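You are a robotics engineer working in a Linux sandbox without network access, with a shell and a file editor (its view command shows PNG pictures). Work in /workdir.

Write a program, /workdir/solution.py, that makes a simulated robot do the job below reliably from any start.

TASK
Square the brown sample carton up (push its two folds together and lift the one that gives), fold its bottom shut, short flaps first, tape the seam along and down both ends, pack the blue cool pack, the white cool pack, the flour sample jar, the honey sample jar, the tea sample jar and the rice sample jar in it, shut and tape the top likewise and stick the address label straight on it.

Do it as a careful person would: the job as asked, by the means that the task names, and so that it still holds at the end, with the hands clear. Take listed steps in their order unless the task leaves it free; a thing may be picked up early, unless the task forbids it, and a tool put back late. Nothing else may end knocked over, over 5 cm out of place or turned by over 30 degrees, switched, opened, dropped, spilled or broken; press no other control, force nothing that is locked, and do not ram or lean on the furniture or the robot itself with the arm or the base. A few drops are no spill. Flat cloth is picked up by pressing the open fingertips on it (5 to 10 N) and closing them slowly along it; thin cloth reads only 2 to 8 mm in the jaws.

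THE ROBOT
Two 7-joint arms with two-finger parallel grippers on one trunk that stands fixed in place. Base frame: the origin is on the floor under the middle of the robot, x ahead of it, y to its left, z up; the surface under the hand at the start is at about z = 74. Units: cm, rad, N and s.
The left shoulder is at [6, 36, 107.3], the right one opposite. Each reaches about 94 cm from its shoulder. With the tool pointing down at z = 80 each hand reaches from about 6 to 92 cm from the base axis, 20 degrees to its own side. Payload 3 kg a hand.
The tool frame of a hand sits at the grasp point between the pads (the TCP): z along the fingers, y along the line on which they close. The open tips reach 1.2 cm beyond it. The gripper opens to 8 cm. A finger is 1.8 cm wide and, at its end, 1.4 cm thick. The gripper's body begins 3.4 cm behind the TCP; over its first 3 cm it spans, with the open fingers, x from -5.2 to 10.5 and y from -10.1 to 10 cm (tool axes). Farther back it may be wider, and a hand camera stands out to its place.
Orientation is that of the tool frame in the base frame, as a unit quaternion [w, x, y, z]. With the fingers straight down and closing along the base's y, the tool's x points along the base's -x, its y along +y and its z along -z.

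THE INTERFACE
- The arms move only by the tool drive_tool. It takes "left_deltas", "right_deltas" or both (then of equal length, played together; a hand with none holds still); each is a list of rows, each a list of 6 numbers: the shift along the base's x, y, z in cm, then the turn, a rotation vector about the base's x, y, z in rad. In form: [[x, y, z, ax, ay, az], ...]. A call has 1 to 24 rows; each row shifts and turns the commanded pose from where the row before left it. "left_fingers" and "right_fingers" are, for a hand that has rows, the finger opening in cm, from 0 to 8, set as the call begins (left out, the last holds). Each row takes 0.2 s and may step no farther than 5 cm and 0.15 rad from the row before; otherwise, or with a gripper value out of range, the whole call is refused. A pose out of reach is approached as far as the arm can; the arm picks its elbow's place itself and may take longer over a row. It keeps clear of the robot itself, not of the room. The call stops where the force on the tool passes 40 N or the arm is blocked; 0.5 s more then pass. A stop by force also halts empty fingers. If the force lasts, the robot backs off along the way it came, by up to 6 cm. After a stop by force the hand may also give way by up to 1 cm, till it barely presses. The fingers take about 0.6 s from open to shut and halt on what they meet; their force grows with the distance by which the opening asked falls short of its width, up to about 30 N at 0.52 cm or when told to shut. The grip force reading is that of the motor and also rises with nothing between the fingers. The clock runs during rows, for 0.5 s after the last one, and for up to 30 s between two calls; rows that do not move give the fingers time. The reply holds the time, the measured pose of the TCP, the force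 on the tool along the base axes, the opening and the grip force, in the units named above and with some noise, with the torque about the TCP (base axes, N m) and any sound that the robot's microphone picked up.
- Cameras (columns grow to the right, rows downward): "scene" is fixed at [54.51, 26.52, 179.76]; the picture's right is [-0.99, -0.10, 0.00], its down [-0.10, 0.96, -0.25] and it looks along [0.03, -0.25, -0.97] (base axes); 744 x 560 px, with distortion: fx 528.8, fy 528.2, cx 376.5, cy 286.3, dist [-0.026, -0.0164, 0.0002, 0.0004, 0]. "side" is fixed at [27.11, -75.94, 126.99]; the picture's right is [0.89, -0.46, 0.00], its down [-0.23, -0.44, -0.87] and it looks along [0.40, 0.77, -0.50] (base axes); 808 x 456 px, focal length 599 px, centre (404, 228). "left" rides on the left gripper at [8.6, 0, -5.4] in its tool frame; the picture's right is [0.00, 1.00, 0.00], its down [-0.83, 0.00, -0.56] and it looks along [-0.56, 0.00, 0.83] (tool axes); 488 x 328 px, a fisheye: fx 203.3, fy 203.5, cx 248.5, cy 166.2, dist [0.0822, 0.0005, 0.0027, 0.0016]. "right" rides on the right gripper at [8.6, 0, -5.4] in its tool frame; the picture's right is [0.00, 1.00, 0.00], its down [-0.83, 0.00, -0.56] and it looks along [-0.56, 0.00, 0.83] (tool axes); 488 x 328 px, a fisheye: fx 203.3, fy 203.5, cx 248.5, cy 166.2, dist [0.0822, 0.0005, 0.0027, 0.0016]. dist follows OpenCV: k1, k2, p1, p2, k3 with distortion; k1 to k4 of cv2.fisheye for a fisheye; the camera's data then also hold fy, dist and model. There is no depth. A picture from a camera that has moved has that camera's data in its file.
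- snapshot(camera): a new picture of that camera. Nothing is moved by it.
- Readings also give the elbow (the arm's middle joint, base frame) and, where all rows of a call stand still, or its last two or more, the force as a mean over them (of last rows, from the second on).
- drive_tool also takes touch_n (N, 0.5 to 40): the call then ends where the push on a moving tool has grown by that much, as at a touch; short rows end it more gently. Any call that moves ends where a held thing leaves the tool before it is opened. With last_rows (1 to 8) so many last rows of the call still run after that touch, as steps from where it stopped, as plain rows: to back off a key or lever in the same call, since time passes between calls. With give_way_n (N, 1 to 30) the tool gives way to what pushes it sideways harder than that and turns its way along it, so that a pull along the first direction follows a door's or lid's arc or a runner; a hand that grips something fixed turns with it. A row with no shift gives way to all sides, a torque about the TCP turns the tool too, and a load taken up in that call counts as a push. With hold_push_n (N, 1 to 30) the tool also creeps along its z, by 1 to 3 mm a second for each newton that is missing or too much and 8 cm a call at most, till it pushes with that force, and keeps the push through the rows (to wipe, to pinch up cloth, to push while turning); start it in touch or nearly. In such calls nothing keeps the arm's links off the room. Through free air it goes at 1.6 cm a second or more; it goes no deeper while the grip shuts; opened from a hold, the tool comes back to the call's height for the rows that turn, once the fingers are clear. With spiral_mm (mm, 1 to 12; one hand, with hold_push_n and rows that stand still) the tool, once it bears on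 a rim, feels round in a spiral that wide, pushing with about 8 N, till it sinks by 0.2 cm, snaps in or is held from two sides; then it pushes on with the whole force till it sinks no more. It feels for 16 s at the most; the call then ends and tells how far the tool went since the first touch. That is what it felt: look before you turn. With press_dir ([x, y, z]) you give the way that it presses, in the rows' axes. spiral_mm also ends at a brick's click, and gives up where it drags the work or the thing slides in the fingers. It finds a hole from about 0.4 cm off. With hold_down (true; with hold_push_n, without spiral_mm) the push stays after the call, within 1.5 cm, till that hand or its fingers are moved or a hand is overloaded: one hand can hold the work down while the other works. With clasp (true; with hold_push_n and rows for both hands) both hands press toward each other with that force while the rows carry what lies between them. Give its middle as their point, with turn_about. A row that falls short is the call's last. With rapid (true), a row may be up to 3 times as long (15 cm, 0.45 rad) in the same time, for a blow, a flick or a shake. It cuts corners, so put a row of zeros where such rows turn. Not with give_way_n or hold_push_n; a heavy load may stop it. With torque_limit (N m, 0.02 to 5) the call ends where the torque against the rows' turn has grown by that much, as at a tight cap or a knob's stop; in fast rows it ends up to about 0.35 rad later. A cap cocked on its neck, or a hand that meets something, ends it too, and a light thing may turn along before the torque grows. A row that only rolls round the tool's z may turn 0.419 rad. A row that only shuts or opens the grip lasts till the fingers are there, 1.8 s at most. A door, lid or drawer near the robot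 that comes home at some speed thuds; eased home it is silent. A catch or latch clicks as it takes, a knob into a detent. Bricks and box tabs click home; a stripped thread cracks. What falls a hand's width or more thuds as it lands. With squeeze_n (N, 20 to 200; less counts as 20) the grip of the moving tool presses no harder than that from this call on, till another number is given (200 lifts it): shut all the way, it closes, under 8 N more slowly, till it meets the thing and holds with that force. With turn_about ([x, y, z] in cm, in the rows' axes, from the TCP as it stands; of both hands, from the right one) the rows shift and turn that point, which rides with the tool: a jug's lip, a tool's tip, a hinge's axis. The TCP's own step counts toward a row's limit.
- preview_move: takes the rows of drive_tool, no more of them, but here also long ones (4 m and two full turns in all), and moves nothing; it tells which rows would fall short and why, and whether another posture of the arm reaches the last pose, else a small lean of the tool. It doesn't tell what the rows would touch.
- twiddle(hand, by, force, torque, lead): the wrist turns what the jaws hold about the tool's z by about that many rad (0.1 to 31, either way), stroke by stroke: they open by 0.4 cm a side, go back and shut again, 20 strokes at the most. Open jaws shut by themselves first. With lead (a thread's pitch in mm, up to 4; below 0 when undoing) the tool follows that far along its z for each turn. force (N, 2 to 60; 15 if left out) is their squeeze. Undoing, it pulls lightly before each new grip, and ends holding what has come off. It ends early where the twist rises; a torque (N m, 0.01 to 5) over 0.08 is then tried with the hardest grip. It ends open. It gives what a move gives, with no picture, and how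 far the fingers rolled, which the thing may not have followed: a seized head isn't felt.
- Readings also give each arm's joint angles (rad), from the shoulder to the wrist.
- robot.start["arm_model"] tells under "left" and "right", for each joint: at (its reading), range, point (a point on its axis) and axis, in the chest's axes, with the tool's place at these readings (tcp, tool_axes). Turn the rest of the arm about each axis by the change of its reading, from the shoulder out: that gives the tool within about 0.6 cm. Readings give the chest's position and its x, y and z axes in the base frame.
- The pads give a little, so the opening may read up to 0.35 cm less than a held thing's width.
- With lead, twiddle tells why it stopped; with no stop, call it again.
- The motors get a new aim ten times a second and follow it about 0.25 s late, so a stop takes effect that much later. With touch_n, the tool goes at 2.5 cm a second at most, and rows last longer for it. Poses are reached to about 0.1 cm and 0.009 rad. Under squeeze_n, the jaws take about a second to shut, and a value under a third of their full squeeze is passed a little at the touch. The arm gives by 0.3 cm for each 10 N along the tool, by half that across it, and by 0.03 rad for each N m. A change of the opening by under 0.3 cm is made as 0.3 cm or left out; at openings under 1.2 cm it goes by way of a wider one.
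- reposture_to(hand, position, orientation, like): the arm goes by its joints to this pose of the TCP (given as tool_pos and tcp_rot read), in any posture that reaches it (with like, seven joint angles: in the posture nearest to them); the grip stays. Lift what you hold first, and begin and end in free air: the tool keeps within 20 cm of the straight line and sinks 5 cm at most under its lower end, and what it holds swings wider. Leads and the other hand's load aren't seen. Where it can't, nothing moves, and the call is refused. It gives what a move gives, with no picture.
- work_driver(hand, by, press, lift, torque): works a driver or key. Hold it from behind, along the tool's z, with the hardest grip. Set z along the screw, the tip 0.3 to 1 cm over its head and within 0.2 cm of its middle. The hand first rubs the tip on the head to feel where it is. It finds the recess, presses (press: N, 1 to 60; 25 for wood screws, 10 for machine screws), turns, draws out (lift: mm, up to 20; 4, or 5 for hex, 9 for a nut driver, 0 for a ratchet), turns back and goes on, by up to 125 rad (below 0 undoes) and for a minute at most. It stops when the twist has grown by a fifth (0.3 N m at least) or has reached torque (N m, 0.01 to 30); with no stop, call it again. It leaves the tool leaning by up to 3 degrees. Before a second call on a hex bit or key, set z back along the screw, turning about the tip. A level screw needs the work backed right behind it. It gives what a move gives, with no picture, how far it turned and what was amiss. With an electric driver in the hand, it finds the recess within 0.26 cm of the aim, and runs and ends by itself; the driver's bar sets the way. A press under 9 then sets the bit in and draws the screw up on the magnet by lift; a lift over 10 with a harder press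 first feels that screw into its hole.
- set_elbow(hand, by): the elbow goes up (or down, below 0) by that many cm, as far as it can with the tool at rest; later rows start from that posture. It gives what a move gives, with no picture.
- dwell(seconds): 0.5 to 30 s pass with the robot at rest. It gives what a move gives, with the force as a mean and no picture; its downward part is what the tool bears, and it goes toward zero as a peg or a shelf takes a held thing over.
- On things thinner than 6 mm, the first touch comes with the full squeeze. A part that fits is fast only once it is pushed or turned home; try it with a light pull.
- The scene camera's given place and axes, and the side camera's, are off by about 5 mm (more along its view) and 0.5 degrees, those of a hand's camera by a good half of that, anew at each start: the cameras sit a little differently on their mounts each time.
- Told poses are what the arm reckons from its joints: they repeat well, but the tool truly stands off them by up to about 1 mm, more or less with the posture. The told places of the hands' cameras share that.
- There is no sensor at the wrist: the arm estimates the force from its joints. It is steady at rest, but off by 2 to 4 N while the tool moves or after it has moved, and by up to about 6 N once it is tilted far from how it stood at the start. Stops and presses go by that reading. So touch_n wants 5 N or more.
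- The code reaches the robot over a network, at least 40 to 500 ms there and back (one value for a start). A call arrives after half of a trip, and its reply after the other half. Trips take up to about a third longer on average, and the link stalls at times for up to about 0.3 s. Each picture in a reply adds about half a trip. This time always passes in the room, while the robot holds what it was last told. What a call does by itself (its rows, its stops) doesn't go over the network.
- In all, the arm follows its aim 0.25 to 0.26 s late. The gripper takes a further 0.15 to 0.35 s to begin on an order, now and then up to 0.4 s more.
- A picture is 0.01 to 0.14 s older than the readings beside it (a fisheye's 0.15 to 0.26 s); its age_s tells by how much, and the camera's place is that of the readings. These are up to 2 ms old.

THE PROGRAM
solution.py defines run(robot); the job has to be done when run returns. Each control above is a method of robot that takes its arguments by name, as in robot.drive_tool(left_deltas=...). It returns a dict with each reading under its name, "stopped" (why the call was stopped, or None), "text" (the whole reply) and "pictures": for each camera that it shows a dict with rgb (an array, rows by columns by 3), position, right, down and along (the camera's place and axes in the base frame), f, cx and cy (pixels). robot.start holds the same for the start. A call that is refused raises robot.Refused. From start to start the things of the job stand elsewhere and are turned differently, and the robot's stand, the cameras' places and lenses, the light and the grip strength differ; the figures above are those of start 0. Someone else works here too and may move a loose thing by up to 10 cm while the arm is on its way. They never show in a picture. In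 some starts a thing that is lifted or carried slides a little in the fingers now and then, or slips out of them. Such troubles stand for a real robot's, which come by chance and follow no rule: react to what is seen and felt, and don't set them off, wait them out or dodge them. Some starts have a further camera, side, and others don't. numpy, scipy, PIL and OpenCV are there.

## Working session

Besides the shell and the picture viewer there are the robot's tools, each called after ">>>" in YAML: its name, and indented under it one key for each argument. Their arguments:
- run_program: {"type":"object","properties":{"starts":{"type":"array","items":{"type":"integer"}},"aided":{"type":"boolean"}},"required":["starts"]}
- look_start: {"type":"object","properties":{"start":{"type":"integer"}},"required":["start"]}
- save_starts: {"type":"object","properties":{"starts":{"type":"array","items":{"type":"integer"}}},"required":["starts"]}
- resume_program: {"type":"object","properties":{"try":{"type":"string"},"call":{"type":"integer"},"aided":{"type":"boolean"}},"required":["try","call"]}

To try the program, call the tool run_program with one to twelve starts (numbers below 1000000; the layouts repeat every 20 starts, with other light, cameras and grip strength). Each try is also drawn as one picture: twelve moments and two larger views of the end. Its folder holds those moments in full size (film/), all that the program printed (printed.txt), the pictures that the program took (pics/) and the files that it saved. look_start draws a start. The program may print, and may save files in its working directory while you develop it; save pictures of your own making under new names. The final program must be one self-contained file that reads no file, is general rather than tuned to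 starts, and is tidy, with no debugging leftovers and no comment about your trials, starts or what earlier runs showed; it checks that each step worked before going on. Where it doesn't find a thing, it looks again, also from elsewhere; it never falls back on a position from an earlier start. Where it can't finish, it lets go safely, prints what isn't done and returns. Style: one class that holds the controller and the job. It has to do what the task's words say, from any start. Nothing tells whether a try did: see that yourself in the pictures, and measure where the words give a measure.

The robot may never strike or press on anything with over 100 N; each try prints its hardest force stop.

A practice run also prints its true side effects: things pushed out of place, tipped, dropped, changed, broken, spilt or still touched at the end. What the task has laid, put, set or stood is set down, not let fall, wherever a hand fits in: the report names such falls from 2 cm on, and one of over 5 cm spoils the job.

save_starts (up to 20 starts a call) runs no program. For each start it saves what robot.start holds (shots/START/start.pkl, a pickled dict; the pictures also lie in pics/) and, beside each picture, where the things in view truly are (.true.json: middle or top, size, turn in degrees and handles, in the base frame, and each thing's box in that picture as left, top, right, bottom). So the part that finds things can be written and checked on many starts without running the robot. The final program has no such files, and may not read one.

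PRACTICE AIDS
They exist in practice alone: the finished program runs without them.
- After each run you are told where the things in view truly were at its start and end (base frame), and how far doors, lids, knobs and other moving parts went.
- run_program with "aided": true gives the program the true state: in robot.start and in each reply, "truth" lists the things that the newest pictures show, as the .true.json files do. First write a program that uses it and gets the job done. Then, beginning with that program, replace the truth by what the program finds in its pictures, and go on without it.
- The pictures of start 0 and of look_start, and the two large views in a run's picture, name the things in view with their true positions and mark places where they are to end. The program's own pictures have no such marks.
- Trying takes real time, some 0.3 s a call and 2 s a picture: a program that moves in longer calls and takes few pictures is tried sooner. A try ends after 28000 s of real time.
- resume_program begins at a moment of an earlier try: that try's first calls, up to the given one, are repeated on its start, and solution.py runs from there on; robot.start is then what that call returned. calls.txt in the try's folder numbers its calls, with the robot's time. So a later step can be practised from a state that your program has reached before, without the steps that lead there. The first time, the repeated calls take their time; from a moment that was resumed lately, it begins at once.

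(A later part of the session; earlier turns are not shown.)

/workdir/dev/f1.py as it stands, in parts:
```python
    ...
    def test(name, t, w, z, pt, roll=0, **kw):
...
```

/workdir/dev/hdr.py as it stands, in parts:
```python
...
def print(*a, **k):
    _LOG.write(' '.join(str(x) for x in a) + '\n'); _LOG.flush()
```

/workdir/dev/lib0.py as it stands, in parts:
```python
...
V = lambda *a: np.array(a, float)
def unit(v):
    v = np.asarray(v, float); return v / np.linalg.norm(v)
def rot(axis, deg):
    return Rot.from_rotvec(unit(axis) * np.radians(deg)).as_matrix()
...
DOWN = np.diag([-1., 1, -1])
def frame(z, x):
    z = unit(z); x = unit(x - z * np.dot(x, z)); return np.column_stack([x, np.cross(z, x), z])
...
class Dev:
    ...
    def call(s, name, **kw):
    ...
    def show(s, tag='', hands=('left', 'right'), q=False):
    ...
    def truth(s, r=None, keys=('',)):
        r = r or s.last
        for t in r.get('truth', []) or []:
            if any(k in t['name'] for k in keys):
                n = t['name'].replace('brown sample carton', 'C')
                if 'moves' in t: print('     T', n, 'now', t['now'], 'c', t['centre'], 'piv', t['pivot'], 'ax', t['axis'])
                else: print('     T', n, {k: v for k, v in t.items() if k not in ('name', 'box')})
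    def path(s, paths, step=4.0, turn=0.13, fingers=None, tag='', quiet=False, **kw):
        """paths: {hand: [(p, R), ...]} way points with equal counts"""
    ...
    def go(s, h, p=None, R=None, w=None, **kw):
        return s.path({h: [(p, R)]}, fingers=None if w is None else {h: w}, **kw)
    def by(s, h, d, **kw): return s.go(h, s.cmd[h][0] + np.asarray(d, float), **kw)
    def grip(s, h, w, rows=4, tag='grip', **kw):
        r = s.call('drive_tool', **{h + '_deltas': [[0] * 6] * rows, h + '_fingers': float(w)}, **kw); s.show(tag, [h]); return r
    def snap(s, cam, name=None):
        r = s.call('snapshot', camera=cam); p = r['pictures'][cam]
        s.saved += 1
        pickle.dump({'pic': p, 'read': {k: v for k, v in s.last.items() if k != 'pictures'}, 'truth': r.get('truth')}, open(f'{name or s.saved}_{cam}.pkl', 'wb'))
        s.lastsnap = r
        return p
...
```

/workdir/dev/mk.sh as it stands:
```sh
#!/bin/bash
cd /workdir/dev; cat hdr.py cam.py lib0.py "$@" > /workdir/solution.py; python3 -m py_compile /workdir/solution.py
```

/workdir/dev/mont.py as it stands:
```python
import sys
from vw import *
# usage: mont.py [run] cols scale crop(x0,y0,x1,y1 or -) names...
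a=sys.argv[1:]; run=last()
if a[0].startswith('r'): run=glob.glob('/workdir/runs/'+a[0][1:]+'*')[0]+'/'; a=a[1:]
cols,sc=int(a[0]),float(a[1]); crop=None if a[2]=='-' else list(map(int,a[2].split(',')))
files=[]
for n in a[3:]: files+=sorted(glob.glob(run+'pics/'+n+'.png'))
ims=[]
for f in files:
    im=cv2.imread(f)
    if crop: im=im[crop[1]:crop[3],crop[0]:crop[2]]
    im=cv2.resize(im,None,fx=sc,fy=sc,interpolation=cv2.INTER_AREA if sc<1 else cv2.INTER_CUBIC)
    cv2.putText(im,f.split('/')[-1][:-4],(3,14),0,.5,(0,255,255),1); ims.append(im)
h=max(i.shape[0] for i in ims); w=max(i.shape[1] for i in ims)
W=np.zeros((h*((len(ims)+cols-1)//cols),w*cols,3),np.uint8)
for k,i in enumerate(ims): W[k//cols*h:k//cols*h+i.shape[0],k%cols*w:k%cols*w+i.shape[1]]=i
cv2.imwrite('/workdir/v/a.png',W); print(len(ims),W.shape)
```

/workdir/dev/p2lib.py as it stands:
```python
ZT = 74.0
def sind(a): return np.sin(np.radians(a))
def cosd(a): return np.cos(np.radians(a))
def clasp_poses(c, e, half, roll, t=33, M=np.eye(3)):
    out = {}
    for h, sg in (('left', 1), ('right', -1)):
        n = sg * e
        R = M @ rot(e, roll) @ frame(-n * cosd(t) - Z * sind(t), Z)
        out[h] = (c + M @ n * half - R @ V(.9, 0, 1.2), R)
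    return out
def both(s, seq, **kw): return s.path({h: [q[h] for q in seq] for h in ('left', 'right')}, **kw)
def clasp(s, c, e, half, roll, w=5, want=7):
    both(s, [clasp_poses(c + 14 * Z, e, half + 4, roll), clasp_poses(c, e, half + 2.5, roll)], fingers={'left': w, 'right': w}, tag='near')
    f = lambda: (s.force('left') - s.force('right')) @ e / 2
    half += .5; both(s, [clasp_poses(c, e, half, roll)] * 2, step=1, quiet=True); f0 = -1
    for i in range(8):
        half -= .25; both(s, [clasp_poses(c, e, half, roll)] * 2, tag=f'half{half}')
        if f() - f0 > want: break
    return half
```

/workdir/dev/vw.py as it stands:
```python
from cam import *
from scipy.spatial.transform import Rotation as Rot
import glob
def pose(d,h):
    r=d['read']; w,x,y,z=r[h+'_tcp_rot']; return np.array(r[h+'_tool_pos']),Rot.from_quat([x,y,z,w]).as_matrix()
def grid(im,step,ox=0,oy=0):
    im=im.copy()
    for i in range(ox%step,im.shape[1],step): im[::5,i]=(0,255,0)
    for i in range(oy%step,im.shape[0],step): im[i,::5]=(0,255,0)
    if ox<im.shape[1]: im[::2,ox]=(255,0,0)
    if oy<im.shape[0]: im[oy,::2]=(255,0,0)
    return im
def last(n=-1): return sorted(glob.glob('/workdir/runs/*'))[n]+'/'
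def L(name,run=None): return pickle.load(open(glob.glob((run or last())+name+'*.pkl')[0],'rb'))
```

>>> resume_program:
  try: "020_start9"
  call: 43
  aided: true

```text
start 9: the program ran to its end; ended at 122 s after 29 calls; force stops 0; side effects: none; picture: runs/024_start9/film.png
truly, at the start (base frame, cm): brown sample carton middle [59.0, -8.5, 74.2], turned -90.0 degrees; blue cool pack middle [45.9, 35.7, 75.2], turned -120.0 degrees; brown sample carton inside top [54.5, -8.5, 82.8], turned -90.0 degrees; white cool pack middle [57.3, 36.7, 75.2], turned -44.0 degrees; flour sample jar middle [48.5, 10.0, 76.0], turned -102.0 degrees; honey sample jar middle [44.9, 18.2, 76.0], turned 13.0 degrees; tea sample jar middle [57.0, 10.0, 76.0], turned -75.0 degrees; rice sample jar middle [44.9, 26.5, 76.0], turned 106.0 degrees; address label middle [72.0, 16.5, 81.5], turned -90.0 degrees; brown sample carton left bottom flap middle [50.0, -5.0, 74.9], turned to 0.0 degrees (shut 90.0, open 0.0); brown sample carton front bottom flap middle [49.6, -8.5, 74.2], turned to 0.0 degrees (shut 90.0, open 0.0); brown sample carton left wall middle [59.0, -5.0, 74.9], turned to 2.0 degrees (shut 90.0, open 0.0); brown sample carton back bottom flap middle [49.6, -25.5, 75.2], turned to 0.0 degrees (shut 90.0, open 0.0); brown sample carton left top flap middle [68.0, -5.0, 74.9], turned to 0.0 degrees (shut 90.0, open 0.0); brown sample carton back wall middle [59.0, -25.5, 75.2], turned to 178.0 degrees (shut 90.0, open 0.0); brown sample carton front top flap middle [68.4, -8.5, 74.2], turned to 0.0 degrees (shut 90.0, open 0.0)
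truly, at the end (base frame, cm): brown sample carton middle [47.5, -17.9, 87.6], turned -91.0 degrees; blue cool pack middle [45.9, 35.7, 75.2], turned -120.0 degrees; brown sample carton inside top [56.2, -18.1, 92.1], turned -91.0 degrees; white cool pack middle [57.3, 36.7, 75.2], turned -44.0 degrees; flour sample jar middle [48.5, 10.0, 76.0], turned -102.0 degrees; honey sample jar middle [44.9, 18.2, 76.0], turned 13.0 degrees; tea sample jar middle [57.1, 12.0, 76.0], turned -76.0 degrees; rice sample jar middle [44.9, 26.5, 76.0], turned 106.0 degrees; address label middle [72.0, 16.5, 81.5], turned -90.0 degrees; brown sample carton right bottom flap middle [56.0, -26.2, 94.2], turned to 63.9 degrees (shut 90.0, open 0.0); brown sample carton left bottom flap middle [56.4, -9.7, 94.1], turned to 65.3 degrees (shut 90.0, open 0.0); brown sample carton left wall middle [56.4, -5.8, 87.6], turned to 90.9 degrees (shut 90.0, open 0.0); brown sample carton right wall middle [56.0, -30.1, 87.6], turned to 90.9 degrees (shut 90.0, open 0.0); brown sample carton back bottom flap middle [64.9, -17.9, 97.0], turned to 0.0 degrees (shut 90.0, open 0.0); brown sample carton left top flap middle [56.4, -5.8, 78.7], turned to -0.0 degrees (shut 90.0, open 0.0); brown sample carton right top flap middle [56.0, -30.1, 78.7], turned to 0.0 degrees (shut 90.0, open 0.0)
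truly, parts that move: brown sample carton left bottom flap turns from 90 (shut) to 0 (open) degrees: 0 at the start, 0 to 109 on the way, 65.3 at the end; brown sample carton front bottom flap turns from 90 (shut) to 0 (open) degrees: 0 at the start, 0 to 0 on the way, 0 at the end; brown sample carton left wall turns from 90 (shut) to 0 (open) degrees: 2 at the start, 2 to 134.5 on the way, 90.9 at the end; brown sample carton back bottom flap turns from 90 (shut) to 0 (open) degrees: 0 at the start, 0 to 0 on the way, 0 at the end; brown sample carton left top flap turns from 90 (shut) to 0 (open) degrees: 0 at the start, 0 to 0 on the way, -0 at the end; brown sample carton back wall turns from 90 (shut) to 0 (open) degrees: 178 at the start, 45.5 to 178 on the way, 88.9 at the end; brown sample carton front top flap turns from 90 (shut) to 0 (open) degrees: 0 at the start, 0 to 0 on the way, 0 at the end; brown sample carton right wall turns from 90 (shut) to 0 (open) degrees: 134.5 at the start, 90.2 to 134.5 on the way, 90.9 at the end
```

```bash
cd /workdir/dev; ./lg 220
```

```text
/workdir/runs/024_start9/
[1] 73s near L[56.77,-5.85,87.75] F[0,-2,4] w3.00 R[56.56,-35.5,87.89] F[0,0,0] w3.00 C[58.1,-21.5,74.2]y-90t0 lb=-0 lw=93 rb=0
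[3] 75s clasped 12.05 L[56.79,-7.09,87.77] F[0,6,5] w3.04 R[56.53,-34.45,87.86] F[-1,-8,0] w3.00 C[58.2,-21.0,74.2]y-90t0 lb=-0 lw=91 rb=0
[4] 79s turned L[61.16,-4.02,90.27] F[0,3,4] w3.00 R[60.92,-31.38,90.48] F[0,-8,-1] w3.00 C[47.5,-17.8,88.5]y-91t89 lb=-0 lw=92 rb=0
[4] 79s  L[61.16,-4.02,90.27] F[0,3,4] w3.00 q[-0.1,0.8,0.5,1.8,1.4,1.1,1.4] R[60.92,-31.38,90.48] F[0,-8,-1] w3.00 q[-0.1,0.7,-0.2,1.9,1.3,1.8,1.3] C[47.5,-17.8,88.5]y-91t89 lb=-0 lw=92 rb=0
[5] 81s down L[61.16,-4.05,89.22] F[0,5,7] w3.00 R[60.92,-31.39,89.29] F[0,-9,0] w3.00 C[47.4,-17.7,87.7]y-91t90 lb=-0 lw=91 rb=0
[6] 82s open L[61.09,-2.3,89.21] F[0,-2,3] w3.00 R[60.94,-33.01,89.32] F[0,-2,0] w3.00 C[47.5,-17.7,87.6]y-91t90 lb=-0 lw=91 rb=0
[7] 82s  L[61.09,-2.3,89.21] F[0,-2,3] w3.00 R[60.94,-33.01,89.32] F[0,-2,0] w3.00 C[47.5,-17.7,87.6]y-91t90 lb=-0 lw=91 rb=0
     T C {'centre': [47.5, -17.7, 87.6], 'size': [24.0, 10.1, 0.4], 'yaw': -91.0, 'tilt': 90, 'foot_top_z': [82.6, 92.7]}
     T C inside {'top': [56.1, -17.9, 92.1], 'size': [22.8, 15.8], 'yaw': -91.0}
     T C left wall now 91.1 c [56.3, -5.5, 87.6] piv [64.8, -5.6, 87.6] ax [0.0, 0.0, 1.0]
     T C right wall now 91.1 c [56.0, -29.9, 87.6] piv [47.4, -29.7, 87.6] ax [0.0, 0.0, 1.0]
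     T C right bottom flap now 0.0 c [55.9, -29.9, 96.6] piv [55.9, -29.9, 92.3] ax [-1.0, 0.0, 0.0]
     T C left bottom flap now -0.0 c [56.3, -5.5, 96.6] piv [56.3, -5.5, 92.3] ax [1.0, 0.0, 0.0]
     T C left top flap now -0.0 c [56.3, -5.5, 78.7] piv [56.3, -5.5, 83.0] ax [-1.0, 0.0, 0.0]
     T C right top flap now 0.0 c [55.9, -29.9, 78.7] piv [55.9, -29.9, 83.0] ax [1.0, 0.0, 0.0]
     T C back wall now 88.9 c [64.8, -17.6, 87.6] piv [64.4, -29.6, 87.6] ax [0.0, 0.0, 1.0]
[8] 87s ready L[58.99,-1.8,96.76] F[-1,0,4] w0.00 R[58.83,-34.14,96.98] F[0,-1,-1] w0.00 C[47.5,-17.7,87.6]y-91t90 kb=0 lb=-0 lw=91 rb=0
[9] 88s th0 L[58.93,-3.82,96.79] F[1,0,3] w0.00 R[58.79,-32.06,96.93] F[0,-1,-2] w0.00 C[47.4,-17.8,87.6]y-91t90 fb=0 kb=0 lb=0 lw=90 rb=0
[10] 89s th10 L[59.1,-4.44,96.93] F[-1,3,2] w0.00 R[58.85,-31.38,97.01] F[0,-4,-2] w0.00 C[47.6,-17.7,87.7]y-91t90 fb=0 kb=0 lb=7 lw=90 rb=7
[11] 90s th20 L[59.15,-5.15,96.81] F[-1,7,3] w0.00 R[58.9,-30.7,96.96] F[0,-7,-2] w0.00 C[47.6,-17.8,87.7]y-91t90 fb=0 kb=0 lb=14 lw=90 rb=15
[12] 91s th30 L[59.14,-5.94,96.57] F[0,7,2] w0.00 R[58.88,-29.89,96.67] F[-1,-8,-2] w0.00 C[47.6,-17.9,87.7]y-91t90 fb=0 kb=0 lb=23 lw=91 rb=26
[13] 92s th45 L[59.16,-6.56,96.22] F[0,7,2] w0.00 R[58.92,-29.26,96.36] F[-1,-9,-2] w0.00 C[47.6,-17.9,87.7]y-91t90 fb=0 kb=0 lb=33 lw=91 rb=33
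[15] 93s th60 L[59.24,-7.15,95.97] F[0,8,5] w0.00 R[58.92,-28.73,96.1] F[-1,-11,0] w0.00 C[47.6,-17.9,87.6]y-91t90 fb=0 kb=0 lb=42 lw=91 rb=41
[16] 94s th75 L[59.2,-7.76,95.63] F[-1,10,9] w0.00 R[58.93,-28.11,95.73] F[1,-11,4] w0.00 C[47.6,-18.0,87.6]y-91t90 fb=0 kb=0 lb=53 lw=91 rb=52
[17] 95s th90 L[59.24,-8.29,95.18] F[0,10,10] w0.00 R[58.97,-27.55,95.26] F[-1,-10,5] w0.00 C[47.6,-18.0,87.6]y-91t90 fb=0 kb=0 lb=66 lw=91 rb=64
[19] 96s th100 L[59.24,-8.58,94.77] F[0,8,10] w0.00 R[58.98,-27.24,94.82] F[-1,-10,6] w0.00 C[47.7,-18.0,87.6]y-91t90 fb=0 kb=0 lb=77 lw=91 rb=74
[20] 97s th110 L[59.22,-8.84,94.33] F[0,7,11] w0.00 R[58.96,-27.0,94.29] F[0,-8,7] w0.00 C[47.6,-18.0,87.6]y-91t90 fb=0 kb=0 lb=87 lw=91 rb=86
[21] 98s th120 L[59.21,-8.99,93.8] F[0,6,12] w0.00 R[58.92,-26.86,93.77] F[0,-7,8] w0.00 C[47.6,-18.0,87.6]y-91t90 fb=0 kb=0 lb=98 lw=91 rb=96
[22] 99s th128 L[59.18,-9.08,93.42] F[1,4,13] w0.00 R[58.93,-26.77,93.32] F[-1,-3,8] w0.00 C[47.6,-18.0,87.6]y-91t90 fb=0 kb=0 lb=107 lw=91 rb=105
[24] 105s held L[59.16,-9.05,93.36] F[1,4,12] w0.00 R[58.93,-26.77,93.27] F[0,-3,7] w0.00 C[47.6,-18.0,87.6]y-91t90 fb=0 kb=0 lb=108 lw=91 rb=106
[25] 110s held L[59.15,-9.06,93.34] F[1,4,12] w0.00 R[58.93,-26.76,93.3] F[0,-3,7] w0.00 C[47.6,-18.0,87.6]y-91t90 fb=0 kb=0 lb=109 lw=91 rb=107
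[26] 116s held L[59.14,-9.07,93.33] F[1,4,12] w0.00 R[58.93,-26.76,93.3] F[0,-3,7] w0.00 C[47.6,-18.0,87.6]y-91t90 fb=0 kb=0 lb=109 lw=91 rb=107
[27] 119s off L[58.97,-1.19,96.16] F[0,-1,3] w0.00 R[58.83,-34.7,96.21] F[0,0,-1] w0.00 C[47.5,-17.9,87.6]y-91t90 kb=0 lb=65 lw=91 rb=64
[29] 122s  L[58.97,-1.2,96.14] F[0,-1,2] w0.00 R[58.83,-34.68,96.22] F[0,0,-1] w0.00 C[47.5,-17.9,87.6]y-91t90 kb=0 lb=65 lw=91 rb=64
```

```bash
cd /workdir/dev; ls ../runs/024_start9/ ../runs/024_start9/pics; python3 mont.py 2 1.0 - 'pics/*side*.png'
```

```text
../runs/024_start9/:
1_side.pkl
2_side.pkl
3_side.pkl
4_side.pkl
5_side.pkl
calls.txt
film
film.png
log.txt
pics
printed.txt
solution.py

../runs/024_start9/pics:
053_side.json
053_side.png
062_side.json
062_side.png
070_side.json
070_side.png
075_side.json
075_side.png
081_side.json
081_side.png
089_side.json
089_side.pngTraceback (most recent call last):
  File "/workdir/dev/mont.py", line 15, in <module>
    h=max(i.shape[0] for i in ims); w=max(i.shape[1] for i in ims)
ValueError: max() iterable argument is empty
```

View /workdir/v/a.png

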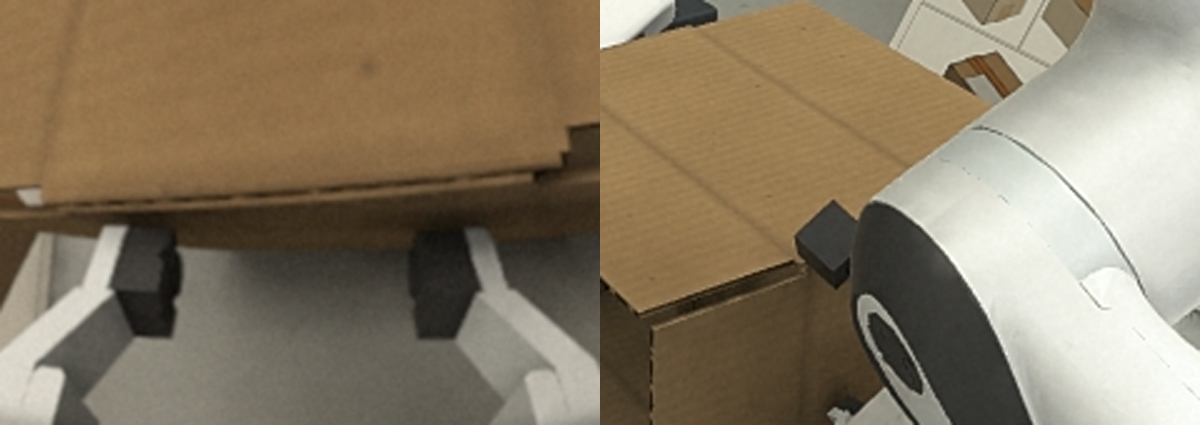

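```bash
cd /workdir/dev; cat mont.py; python3 mont.py 2 0.9 - '07*side*' '08*side*' '062*side*'
```

```text
import sys
from vw import *
# usage: mont.py [run] cols scale crop(x0,y0,x1,y1 or -) names...
a=sys.argv[1:]; run=last()
if a[0].startswith('r'): run=glob.glob('/workdir/runs/'+a[0][1:]+'*')[0]+'/'; a=a[1:]
cols,sc=int(a[0]),float(a[1]); crop=None if a[2]=='-' else list(map(int,a[2].split(',')))
files=[]
for n in a[3:]: files+=sorted(glob.glob(run+'pics/'+n+'.png'))
ims=[]
for f in files:
    im=cv2.imread(f)
    if crop: im=im[crop[1]:crop[3],crop[0]:crop[2]]
    im=cv2.resize(im,None,fx=sc,fy=sc,interpolation=cv2.INTER_AREA if sc<1 else cv2.INTER_CUBIC)
    cv2.putText(im,f.split('/')[-1][:-4],(3,14),0,.5,(0,255,255),1); ims.append(im)
h=max(i.shape[0] for i in ims); w=max(i.shape[1] for i in ims)
W=np.zeros((h*((len(ims)+cols-1)//cols),w*cols,3),np.uint8)
for k,i in enumerate(ims): W[k//cols*h:k//cols*h+i.shape[0],k%cols*w:k%cols*w+i.shape[1]]=i
cv2.imwrite('/workdir/v/a.png',W); print(len(ims),W.shape)
5 (1230, 1454, 3)
```

View /workdir/v/a.png

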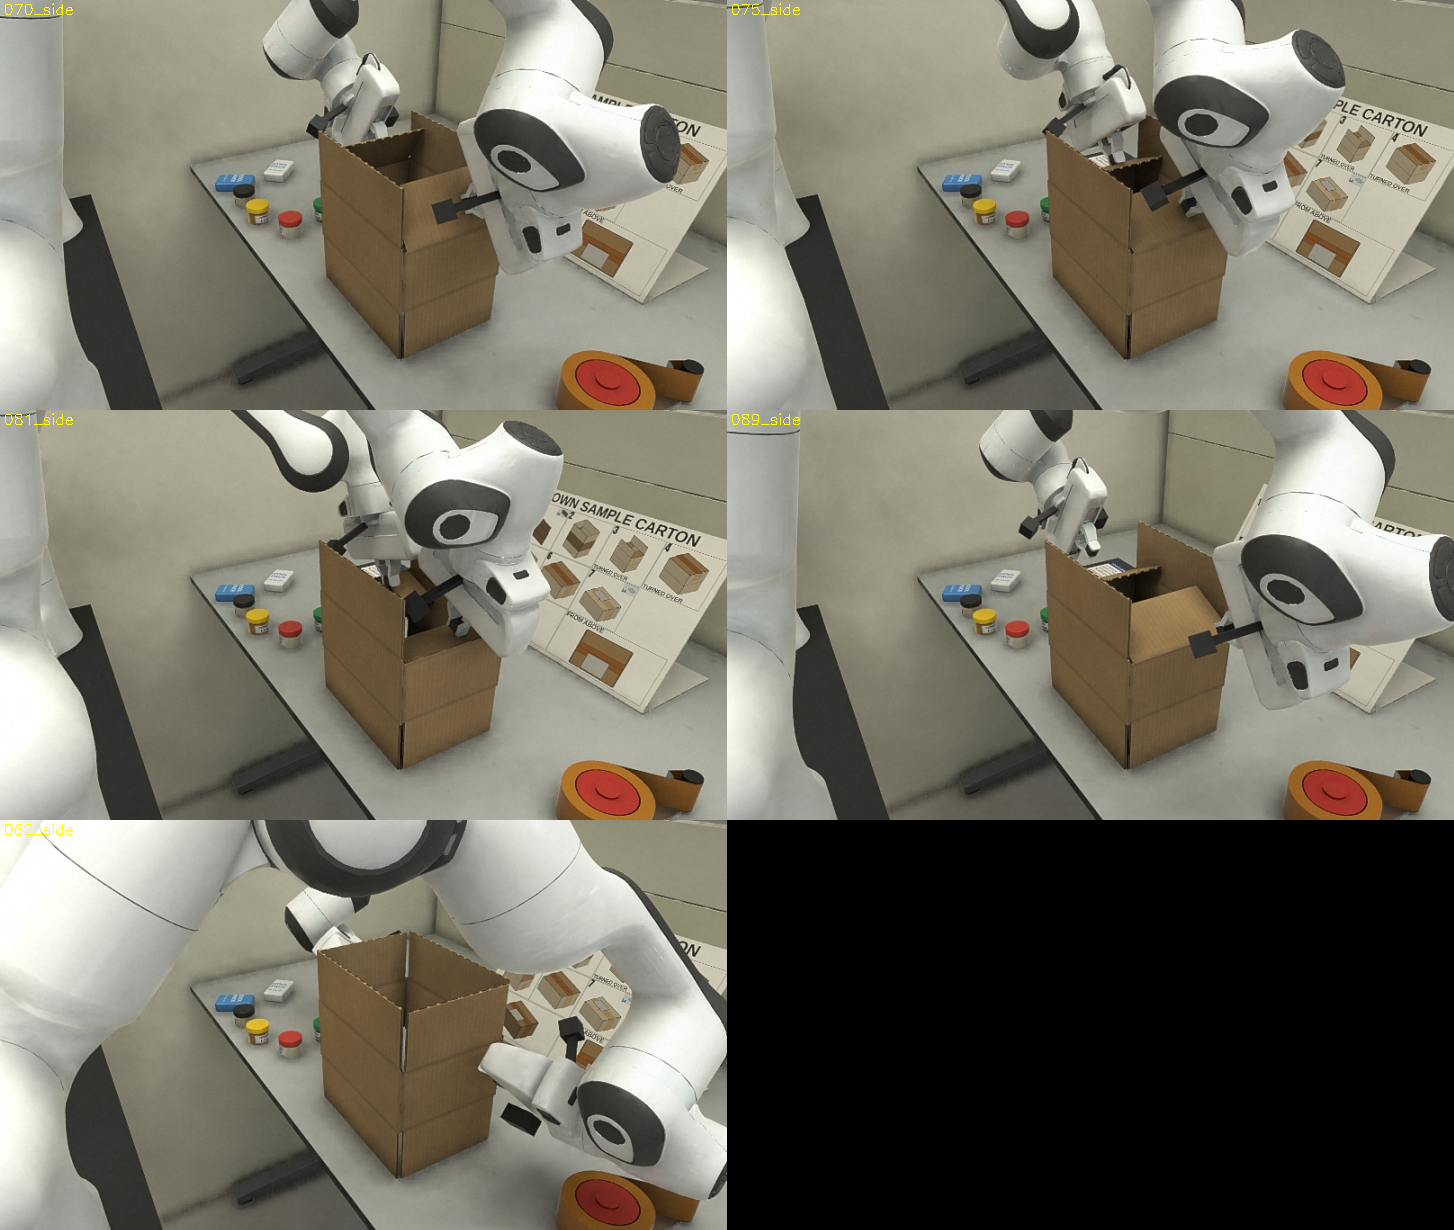

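```bash
cd /workdir/dev
tail -32 ../runs/024_start9/calls.txt | tr '\n' ';'; python3 - <<'E'
import pickle,glob,json
for i in (9,):
    for f in glob.glob(f'/workdir/shots/{i}/pics/*scene*.true.json'):
        for t in json.load(open(f))['things'] if isinstance(json.load(open(f)),dict) else json.load(open(f)): print(t)
E
```

```text
41 63.2 s dwell;42 67.6 s drive_tool;43 67.6 s snapshot;44 73.0 s drive_tool;45 74.0 s drive_tool;46 74.9 s drive_tool;47 79.3 s drive_tool;48 80.6 s drive_tool;49 81.8 s drive_tool;50 81.8 s snapshot;51 86.6 s drive_tool;52 87.8 s drive_tool;53 88.7 s drive_tool;54 89.7 s drive_tool;55 90.6 s drive_tool;56 91.6 s drive_tool;57 91.7 s snapshot;58 92.6 s drive_tool;59 93.8 s drive_tool;60 95.0 s drive_tool;61 95.1 s snapshot;62 96.1 s drive_tool;63 97.0 s drive_tool;64 98.0 s drive_tool;65 98.9 s drive_tool;66 99.0 s snapshot;67 104.6 s dwell;68 110.1 s dwell;69 115.7 s dwell;70 118.6 s drive_tool;71 118.7 s snapshot;72 122.2 s dwell;{'name': 'brown sample carton', 'centre': [59.0, -8.5, 74.2], 'size': [24.0, 10.1, 0.4], 'yaw': -90.0, 'tilt': 0, 'foot_top_z': [74.0, 74.3]}
{'name': 'blue cool pack', 'centre': [45.9, 35.7, 75.2], 'size': [5.0, 8.5, 2.4], 'yaw': -120.0, 'tilt': 0, 'foot_top_z': [74.0, 76.4], 'box': [369, 141, 401, 175]}
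{'name': 'brown sample carton inside', 'top': [54.5, -8.5, 82.8], 'size': [22.8, 15.8], 'yaw': -90.0}
{'name': 'white cool pack', 'centre': [57.3, 36.7, 75.2], 'size': [5.0, 8.5, 2.4], 'yaw': -44.0, 'tilt': 0, 'foot_top_z': [74.0, 76.4], 'box': [407, 158, 444, 185]}
{'name': 'flour sample jar', 'centre': [48.5, 10.0, 76.0], 'size': [4.7, 4.7, 4.1], 'yaw': -102.0, 'tilt': 0, 'foot_top_z': [74.0, 78.1], 'box': [338, 229, 358, 253]}
{'name': 'honey sample jar', 'centre': [44.9, 18.2, 76.0], 'size': [4.7, 4.7, 4.1], 'yaw': 13.0, 'tilt': 0, 'foot_top_z': [74.0, 78.1], 'box': [340, 196, 359, 219]}
{'name': 'tea sample jar', 'centre': [57.0, 10.0, 76.0], 'size': [4.7, 4.7, 4.1], 'yaw': -75.0, 'tilt': 0, 'foot_top_z': [74.0, 78.1], 'box': [370, 243, 389, 267]}
{'name': 'rice sample jar', 'centre': [44.9, 26.5, 76.0], 'size': [4.7, 4.7, 4.1], 'yaw': 106.0, 'tilt': 0, 'foot_top_z': [74.0, 78.1], 'box': [356, 170, 375, 194]}
{'name': 'address label', 'centre': [72.0, 16.5, 81.5], 'size': [7.6, 11.4, 0.0], 'yaw': -90.0, 'tilt': 0, 'foot_top_z': [81.4, 81.6], 'box': [422, 226, 481, 274]}
{'name': 'brown sample carton left bottom flap', 'centre': [50.0, -5.0, 74.9], 'handles': [[46.5, -7.7, 75.0]], 'moves': 'turns', 'axis': [0.0, -1.0, 0.03], 'pivot': [54.3, -5.0, 74.9], 'now': 0.0, 'shut_open': [90.0, 0.0], 'box': [291, 262, 357, 336]}
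{'name': 'brown sample carton front bottom flap', 'centre': [49.6, -8.5, 74.2], 'handles': [[46.1, -4.6, 74.2]], 'moves': 'turns', 'axis': [0.0, 1.0, 0.0], 'pivot': [53.9, -8.5, 74.2], 'now': 0.0, 'shut_open': [90.0, 0.0], 'box': [290, 262, 325, 338]}
{'name': 'brown sample carton left wall', 'centre': [59.0, -5.0, 74.9], 'moves': 'turns', 'axis': [-1.0, 0.0, 0.0], 'pivot': [59.0, -13.5, 75.0], 'now': 2.0, 'shut_open': [90.0, 0.0], 'box': [324, 275, 393, 355]}
{'name': 'brown sample carton back bottom flap', 'centre': [49.6, -25.5, 75.2], 'handles': [[46.1, -29.4, 75.2]], 'moves': 'turns', 'axis': [0.0, -1.0, 0.0], 'pivot': [53.9, -25.5, 75.2], 'now': 0.0, 'shut_open': [90.0, 0.0], 'box': [235, 322, 322, 435]}
{'name': 'brown sample carton left top flap', 'centre': [68.0, -5.0, 74.9], 'handles': [[71.5, -5.0, 74.9]], 'moves': 'turns', 'axis': [0.0, 1.0, -0.03], 'pivot': [63.7, -5.0, 74.9], 'now': 0.0, 'shut_open': [90.0, 0.0], 'box': [361, 293, 426, 371]}
{'name': 'brown sample carton back wall', 'centre': [59.0, -25.5, 75.2], 'moves': 'turns', 'axis': [-1.0, 0.0, 0.0], 'pivot': [59.0, -37.5, 75.0], 'now': 178.0, 'shut_open': [90.0, 0.0], 'box': [268, 337, 363, 459]}
{'name': 'brown sample carton front top flap', 'centre': [68.4, -8.5, 74.2], 'handles': [[71.9, -8.5, 74.2]], 'moves': 'turns', 'axis': [0.0, -1.0, 0.0], 'pivot': [64.1, -8.5, 74.2], 'now': 0.0, 'shut_open': [90.0, 0.0], 'box': [362, 310, 426, 395]}
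```

```bash
cd /workdir/dev; cat >> p3lib.py <<'E'
def flap_open(c, n, half, th, r, phi, side):
    """inner finger of an open hand on the outer face of a flap hinged at c + n*half"""
    d = Z * cosd(th) - n * sind(th); o = n * cosd(th) + Z * sind(th)
    R = frame(-n * sind(phi) - Z * cosd(phi), side)
    tip = c + n * half + r * d + o * (.18 + .7 * abs(sind(90 - phi - th)))
    return tip - R @ V(0, -4.7 * np.sign(R[:, 1] @ n), 1.2), R
def flap_any(c, n, half, th, r, R):
    """shut fingers in any orientation"""
    d = Z * cosd(th) - n * sind(th); o = n * cosd(th) + Z * sind(th)
    tip = c + n * half + r * d + o * (.18 + .9 * abs(R[:, 0] @ o) + 1.4 * abs(R[:, 1] @ o))
    return tip - 1.2 * R[:, 2], R
def mid_of(s):
    t = [t for t in s.last['truth'] if t['name'].endswith('carton')][0]
    i = [t for t in s.last['truth'] if t['name'].endswith('inside')]
    return t, i
E
cat > p4.py <<'E'
def run(robot):
    s = Dev(robot); s.keys = ('lw', 'lb', 'rb', 'fb', 'kb')
    c = V(56.1 + 1, -17.8, 92.3)
    def P(th, out=0, r=4.2):
        phi = np.interp(th, [45, 100], [35, 15])
        return {h: flap_open(c, sg * Y, 12.2 + out, th, r, phi, -X) for h, sg in (('left', 1), ('right', -1))}
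    both(s, [P(0, 8), P(0, 2)], fingers={'left': 8, 'right': 8}, tag='ready')
    for a, b in ((0, 45), (45, 90), (90, 120), (120, 132), (132, 138)):
        both(s, [P(t) for t in np.linspace(a, b, 7)], step=1, tag=f'th{b}')
    s.snap('side')
    s.call('dwell', seconds=20); s.show('held')
    both(s, [P(t) for t in (120, 100, 80, 60)] + [P(50, 7)], step=1.5, tag='off')
    s.go('left', V(45, 20, 105), DOWN, quiet=True)
    c = V(56.1, -17.8, 0); R0 = rot(Z, -90) @ DOWN
    s.go('right', s.cmd['right'][0] + 12 * Z, quiet=True)
    s.go('right', c + V(-8.7, 0, 106), R0, w=4)
    s.go('right', c + V(-8.7, 0, 99.5), R0, step=2); s.grip('right', 0)
    c1 = V(54, -14, 0)
    s.path({'right': [(c + (c1 - c) * k + rot(Z, 90 * k) @ V(-8.7, 0, 99.6), rot(Z, 90 * k) @ R0) for k in np.linspace(0, 1, 10)]}, turn=.08, step=1.5, tag='yawed')
    s.grip('right', 8); s.by('right', 6 * Z)
    s.snap('side'); s.show(); s.truth(s.lastsnap, keys=('inside', 'wall'))
    c = c1 + 92.7 * Z
    az = unit(Y - X); RL = frame(-az * sind(45) - Z * cosd(45), Z)
    def Q(a, b, out=0, ds=0):
        return {'left': flap_any(c, Y, 8.7 + out, a, 5.5, RL), 'right': flap_open(c + ds * X, -Y, 8.7 + out, b, 5, np.interp(b, [30, 80], [35, 45]), -X)}
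    q = Q(0, 0, 5); both(s, [{h: (p + 10 * Z, R) for h, (p, R) in q.items()}, q, Q(0, 0, 1.5)], fingers={'left': 0, 'right': 8}, tag='ready')
    for a, b in ((0, 30), (30, 60)): both(s, [Q(t, t) for t in np.linspace(a, b, 5)], step=1, tag=f'th{b}')
    s.snap('side')
    both(s, [Q(70, 70), Q(78, 80, 0, 2), Q(84, 90, 0, 4)], step=1, tag='th90')
    both(s, [Q(84, 93, 0, 4)], step=1, tag='th93')
    s.snap('side')
    p = s.cmd['left'][0]; tip = p + 1.2 * RL[:, 2]
    s.grip('left', 6); s.by('left', V(-3, c[1] - tip[1], 0), step=1)
    for i in range(4): s.by('left', -.3 * Z)
    s.snap('side'); s.snap('scene')
    s.by('right', V(0, -6, 8)); s.snap('side'); s.show()
E
./mk.sh p2lib.py p3lib.py p4.py
```

```text
(no output)
```

>>> resume_program:
  try: "024_start9"
  call: 50
  aided: true

```text
start 9: the program ran to its end; ended at 160 s after 36 calls; force stops 1, the hardest at 67 N; side effects: out carton back bottom is still touched; out carton front bottom is still touched; picture: runs/025_start9/film.png
truly, at the start (base frame, cm): brown sample carton middle [59.0, -8.5, 74.2], turned -90.0 degrees; blue cool pack middle [45.9, 35.7, 75.2], turned -120.0 degrees; brown sample carton inside top [54.5, -8.5, 82.8], turned -90.0 degrees; white cool pack middle [57.3, 36.7, 75.2], turned -44.0 degrees; flour sample jar middle [48.5, 10.0, 76.0], turned -102.0 degrees; honey sample jar middle [44.9, 18.2, 76.0], turned 13.0 degrees; tea sample jar middle [57.0, 10.0, 76.0], turned -75.0 degrees; rice sample jar middle [44.9, 26.5, 76.0], turned 106.0 degrees; address label middle [72.0, 16.5, 81.5], turned -90.0 degrees; brown sample carton left bottom flap middle [50.0, -5.0, 74.9], turned to 0.0 degrees (shut 90.0, open 0.0); brown sample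 carton front bottom flap middle [49.6, -8.5, 74.2], turned to 0.0 degrees (shut 90.0, open 0.0); brown sample carton left wall middle [59.0, -5.0, 74.9], turned to 2.0 degrees (shut 90.0, open 0.0); brown sample carton back bottom flap middle [49.6, -25.5, 75.2], turned to 0.0 degrees (shut 90.0, open 0.0); brown sample carton left top flap middle [68.0, -5.0, 74.9], turned to 0.0 degrees (shut 90.0, open 0.0); brown sample carton back wall middle [59.0, -25.5, 75.2], turned to 178.0 degrees (shut 90.0, open 0.0); brown sample carton front top flap middle [68.4, -8.5, 74.2], turned to 0.0 degrees (shut 90.0, open 0.0)
truly, at the end (base frame, cm): brown sample carton middle [57.1, -23.1, 87.6], turned 10.0 degrees; blue cool pack middle [45.9, 35.7, 75.2], turned -120.0 degrees; brown sample carton inside top [55.7, -14.6, 92.1], turned 10.0 degrees; white cool pack middle [57.3, 36.7, 75.2], turned -44.0 degrees; flour sample jar middle [48.5, 10.0, 76.0], turned -102.0 degrees; honey sample jar middle [44.9, 18.2, 76.0], turned 13.0 degrees; tea sample jar middle [57.1, 12.0, 76.0], turned -76.0 degrees; rice sample jar middle [44.9, 26.5, 76.0], turned 106.0 degrees; address label middle [72.0, 16.5, 81.5], turned -90.0 degrees; brown sample carton left bottom flap middle [47.6, -15.8, 92.3], turned to 90.0 degrees (shut 90.0, open 0.0); brown sample carton back bottom flap middle [54.3, -10.4, 92.9], turned to 88.0 degrees (shut 90.0, open 0.0); brown sample carton front bottom flap middle [56.4, -18.9, 92.7], turned to 90.2 degrees (shut 90.0, open 0.0); brown sample carton left wall middle [43.3, -16.7, 87.6], turned to 92.1 degrees (shut 90.0, open 0.0); brown sample carton back wall middle [53.6, -6.1, 87.6], turned to 87.9 degrees (shut 90.0, open 0.0); brown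 sample carton right bottom flap middle [63.1, -13.5, 92.3], turned to 90.0 degrees (shut 90.0, open 0.0); brown sample carton left top flap middle [43.3, -16.7, 78.6], turned to -0.0 degrees (shut 90.0, open 0.0)
truly, parts that move: brown sample carton left bottom flap turns from 90 (shut) to 0 (open) degrees: 0 at the start, 0 to 136.4 on the way, 90 at the end; brown sample carton front bottom flap turns from 90 (shut) to 0 (open) degrees: 0 at the start, -0.1 to 90.3 on the way, 90.2 at the end; brown sample carton left wall turns from 90 (shut) to 0 (open) degrees: 2 at the start, 2 to 134.5 on the way, 92.1 at the end; brown sample carton back bottom flap turns from 90 (shut) to 0 (open) degrees: 0 at the start, 0 to 88 on the way, 88 at the end; brown sample carton left top flap turns from 90 (shut) to 0 (open) degrees: 0 at the start, 0 to 0 on the way, -0 at the end; brown sample carton back wall turns from 90 (shut) to 0 (open) degrees: 178 at the start, 45.5 to 178 on the way, 87.9 at the end; brown sample carton front top flap turns from 90 (shut) to 0 (open) degrees: 0 at the start, -2.1 to 1.6 on the way, -2 at the end; brown sample carton right wall turns from 90 (shut) to 0 (open) degrees: 134.5 at the start, 87.7 to 134.5 on the way, 92.1 at the end
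```

```bash
cd /workdir/dev; ./lg 220; python3 mont.py 2 0.9 - '*side*'
```

```text
/workdir/runs/025_start9/
[1] 87s ready L[57.11,1.74,94.74] F[-1,0,4] w7.99 R[57.11,-37.23,94.78] F[0,-1,-1] w7.99 C[47.5,-17.7,87.6]y-91t90 kb=0 lb=-0 lw=91 rb=0
[2] 89s th45 L[57.24,-3.42,93.69] F[0,8,4] w7.92 R[57.16,-32.12,93.89] F[0,-8,-1] w7.89 C[47.6,-17.7,87.7]y-91t90 kb=0 lb=42 lw=91 rb=41
[3] 91s th90 L[57.24,-4.74,92.57] F[1,4,8] w7.99 R[57.24,-30.7,92.74] F[0,-5,4] w7.95 C[47.6,-17.7,87.6]y-91t90 kb=0 lb=87 lw=91 rb=85
[4] 93s th120 L[57.19,-4.69,91.04] F[-1,-1,10] w7.99 R[57.21,-30.85,91.05] F[0,-2,5] w7.99 C[47.6,-17.7,87.6]y-91t90 lb=117 lw=91 rb=116
[5] 95s th132 L[57.13,-4.42,90.27] F[0,-2,10] w7.99 R[57.16,-31.09,90.35] F[0,-1,5] w7.99 C[47.6,-17.7,87.6]y-91t90 lb=129 lw=91 rb=127
[6] 97s th138 L[57.11,-4.19,89.9] F[-1,-3,8] w7.99 R[57.17,-31.31,89.9] F[-1,-1,4] w7.99 C[47.5,-17.7,87.6]y-91t90 lb=136 lw=91 rb=135
[8] 117s held L[57.11,-4.18,89.86] F[-1,-3,7] w7.99 R[57.18,-31.31,89.89] F[0,0,4] w7.99 C[47.5,-17.7,87.6]y-91t90 lb=136 lw=91 rb=135
[9] 120s off L[57.11,3.07,93.49] F[0,-1,3] w7.99 R[57.13,-38.51,93.65] F[1,-1,-1] w7.99 C[47.5,-17.7,87.6]y-91t90 lb=83 lw=91 rb=82
[12] 126s  R[47.34,-17.73,106.02] F[0,-2,-1] w3.99 C[47.5,-17.7,87.6]y-91t90 fb=0 kb=0 lb=83 lw=91 rb=82
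[13] 127s  R[47.37,-17.71,99.52] F[1,-2,0] w3.99 C[47.5,-17.7,87.6]y-91t90 fb=0 kb=0 lb=83 lw=91 rb=82
[14] 129s grip R[47.38,-17.71,99.52] F[1,-2,0] w0.30 C[47.4,-17.7,87.6]y-90t90 fb=-0 kb=0 lb=83 lw=90 rb=82
[16] 136s yawed R[54.0,-22.63,99.59] F[-1,-2,0] w0.30 C[53.9,-22.7,87.7]y0t90 fb=-0 kb=0 lb=83 lw=88 rb=82
[17] 138s grip R[54.07,-22.63,99.57] F[0,-1,0] w7.99 C[54.0,-22.7,87.6]y0t90 fb=-0 kb=0 lb=83 lw=88 rb=82
[18] 139s  R[54.06,-22.65,105.63] F[2,-1,0] w7.99 C[54.0,-22.7,87.6]y0t90 fb=-0 kb=0 lb=83 lw=88 rb=82
[19] 139s  L[45.0,20.09,104.86] F[-1,0,2] w7.99 R[54.06,-22.65,105.63] F[2,-1,0] w7.99 C[54.0,-22.7,87.6]y0t90 fb=-0 kb=0 lb=83 lw=88 rb=82
     T C inside {'top': [54.0, -14.0, 92.1], 'size': [22.8, 15.8], 'yaw': 0.0}
     T C left wall now 87.7 c [42.2, -14.0, 87.6] piv [42.7, -5.5, 87.6] ax [0.0, 0.0, 1.0]
     T C right wall now 87.7 c [66.5, -14.1, 87.6] piv [66.0, -22.6, 87.6] ax [0.0, 0.0, 1.0]
     T C back wall now 92.3 c [54.7, -5.3, 87.6] piv [66.7, -5.6, 87.6] ax [0.0, 0.0, 1.0]
[20] 145s ready L[53.39,-1.48,98.93] F[-2,-1,2] w0.00 R[53.97,-29.38,96.0] F[0,0,0] w7.99 C[54.4,-23.4,87.6]y1t90 fb=-0 kb=2 lb=83 lw=88 rb=82
[21] 147s th30 L[52.85,-5.94,98.82] F[-6,18,13] w0.00 R[54.26,-25.76,95.72] F[5,-18,-2] w7.79 C[55.2,-22.6,87.6]y8t90 fb=22 kb=23 lb=83 lw=90 rb=83
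[22] 148s th60 L[52.78,-5.99,98.17] F[-1,11,3] w0.00 R[54.52,-25.82,95.43] F[2,-13,0] w7.89 C[55.4,-22.6,87.7]y8t88 fb=25 kb=25 lb=84 lw=90 rb=84
     | stopped in row 4 (left hand): the force on the tool passed its limit at 67 N (the readings are from after the stop); the commanded pose is now the mea
[24] 151s th90 L[53.74,-10.11,95.71] F[2,5,10] w0.00 R[57.8,-21.65,91.06] F[-4,-8,6] w7.99 C[57.2,-23.5,87.6]y10t90 fb=90 kb=74 lb=90 rb=90
[25] 152s th93 L[53.73,-10.1,95.71] F[2,5,10] w0.00 R[57.86,-21.61,90.97] F[-4,-8,9] w7.99 C[57.2,-23.4,87.6]y10t90 fb=90 kb=74 lb=90 rb=90
[27] 154s grip L[53.85,-9.92,95.87] F[2,2,6] w5.94 C[57.2,-23.4,87.6]y10t90 fb=90 kb=78 lb=90 rb=90
[28] 156s  L[50.47,-13.89,95.56] F[-2,-1,5] w6.01 C[57.1,-23.2,87.6]y10t90 fb=90 kb=80 lb=90 lw=92 rb=90
[29] 156s  L[50.48,-13.85,95.33] F[-2,-3,7] w6.04 C[57.1,-23.2,87.6]y10t90 fb=90 kb=82 lb=90 lw=92 rb=90
[30] 157s  L[50.48,-13.85,95.05] F[-2,-4,6] w6.04 C[57.1,-23.1,87.6]y10t90 fb=90 kb=84 lb=90 lw=92 rb=90
[31] 158s  L[50.47,-13.87,94.8] F[0,-2,7] w6.01 C[57.1,-23.1,87.6]y10t90 fb=90 kb=86 lb=90 lw=92 rb=90
[32] 159s  L[50.51,-13.87,94.62] F[0,-2,10] w5.97 C[57.1,-23.1,87.6]y10t90 fb=90 kb=88 lb=90 lw=92 rb=90
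[35] 160s  R[57.85,-27.4,98.57] F[-1,-1,-1] w7.99 C[57.1,-23.1,87.6]y10t90 fb=90 kb=88 lb=90 lw=92 rb=90
[36] 160s  L[50.5,-13.87,94.62] F[1,-2,9] w6.01 R[57.85,-27.4,98.57] F[-1,-1,-1] w7.99 C[57.1,-23.1,87.6]y10t90 fb=90 kb=88 lb=90 lw=92 rb=90
7 (1640, 1454, 3)
```

```bash
cd /workdir/dev
python3 mont.py 3 0.7 150,0,750,400 '*side*'; tail -3 ../runs/025_start9/calls.txt; cat g1.py | head -30
```

```text
7 (840, 1260, 3)
84 158.7 s snapshot
85 159.9 s drive_tool
86 160.0 s snapshot
def run(robot):
    s = Dev(robot); s.keys = ()
    def gt(tag=''):
        for t in s.last['truth']:
            if 'gun' in t['name'] or 'tape' in t['name']:
                p, R = s.pos('right'), s.ori('right')
                print('   G', tag, {k: v for k, v in t.items() if k not in ('box', 'name','size')}, 'in tool c', (R.T @ (np.array(t['centre']) - p)).round(2), 'h', (R.T @ (np.array(t['handles'][0]) - p)).round(2) if 'handles' in t else '')
    u = rot(Z, 10) @ X; v = np.cross(Z, u); h = V(60.9, -52.1, 76.9) - 9.28 * u - 1.81 * v
    beta = 30
    R = rot(v, -beta) @ frame(-Z, -u)
    p = h + 3.0 * u
    s.go('right', p + 14 * Z, R, w=6)
    s.snap('right'); s.snap('side'); gt()
    s.go('right', p, step=2); s.call('dwell', seconds=1); s.show('before')
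    s.grip('right', 0, rows=6); gt()
    s.by('right', V(0, 0, 4), step=.5); s.call('dwell', seconds=2); s.show('lifted'); gt()
    s.snap('right'); s.snap('side')
    s.by('right', V(0, 0, 20), step=2); s.call('dwell', seconds=2); s.show('lifted'); s.snap('side'); gt()
    G = np.column_stack([u, v, Z]); Rg = G.T @ R; pg = G.T @ (p - h)
    def gun(roller, sd, al):
        a = np.radians(al); uu = -np.cos(a) * sd - np.sin(a) * Z; vv = -np.sin(a) * sd + np.cos(a) * Z
        M = np.column_stack([uu, vv, np.cross(uu, vv)])
        return roller + M @ (pg - V(23.26, -3.08, 0)), M @ Rg
    s.path({'right': [gun(V(68, -25, 86), -X, 30)]}, step=2, turn=.1, tag='upright'); s.show(q=True)
    s.snap('side'); s.snap('scene'); s.snap('right'); gt()
    s.look('left', V(66, -5, 90), V(68, -25, 84), up=Z); s.snap('left'); gt()
```

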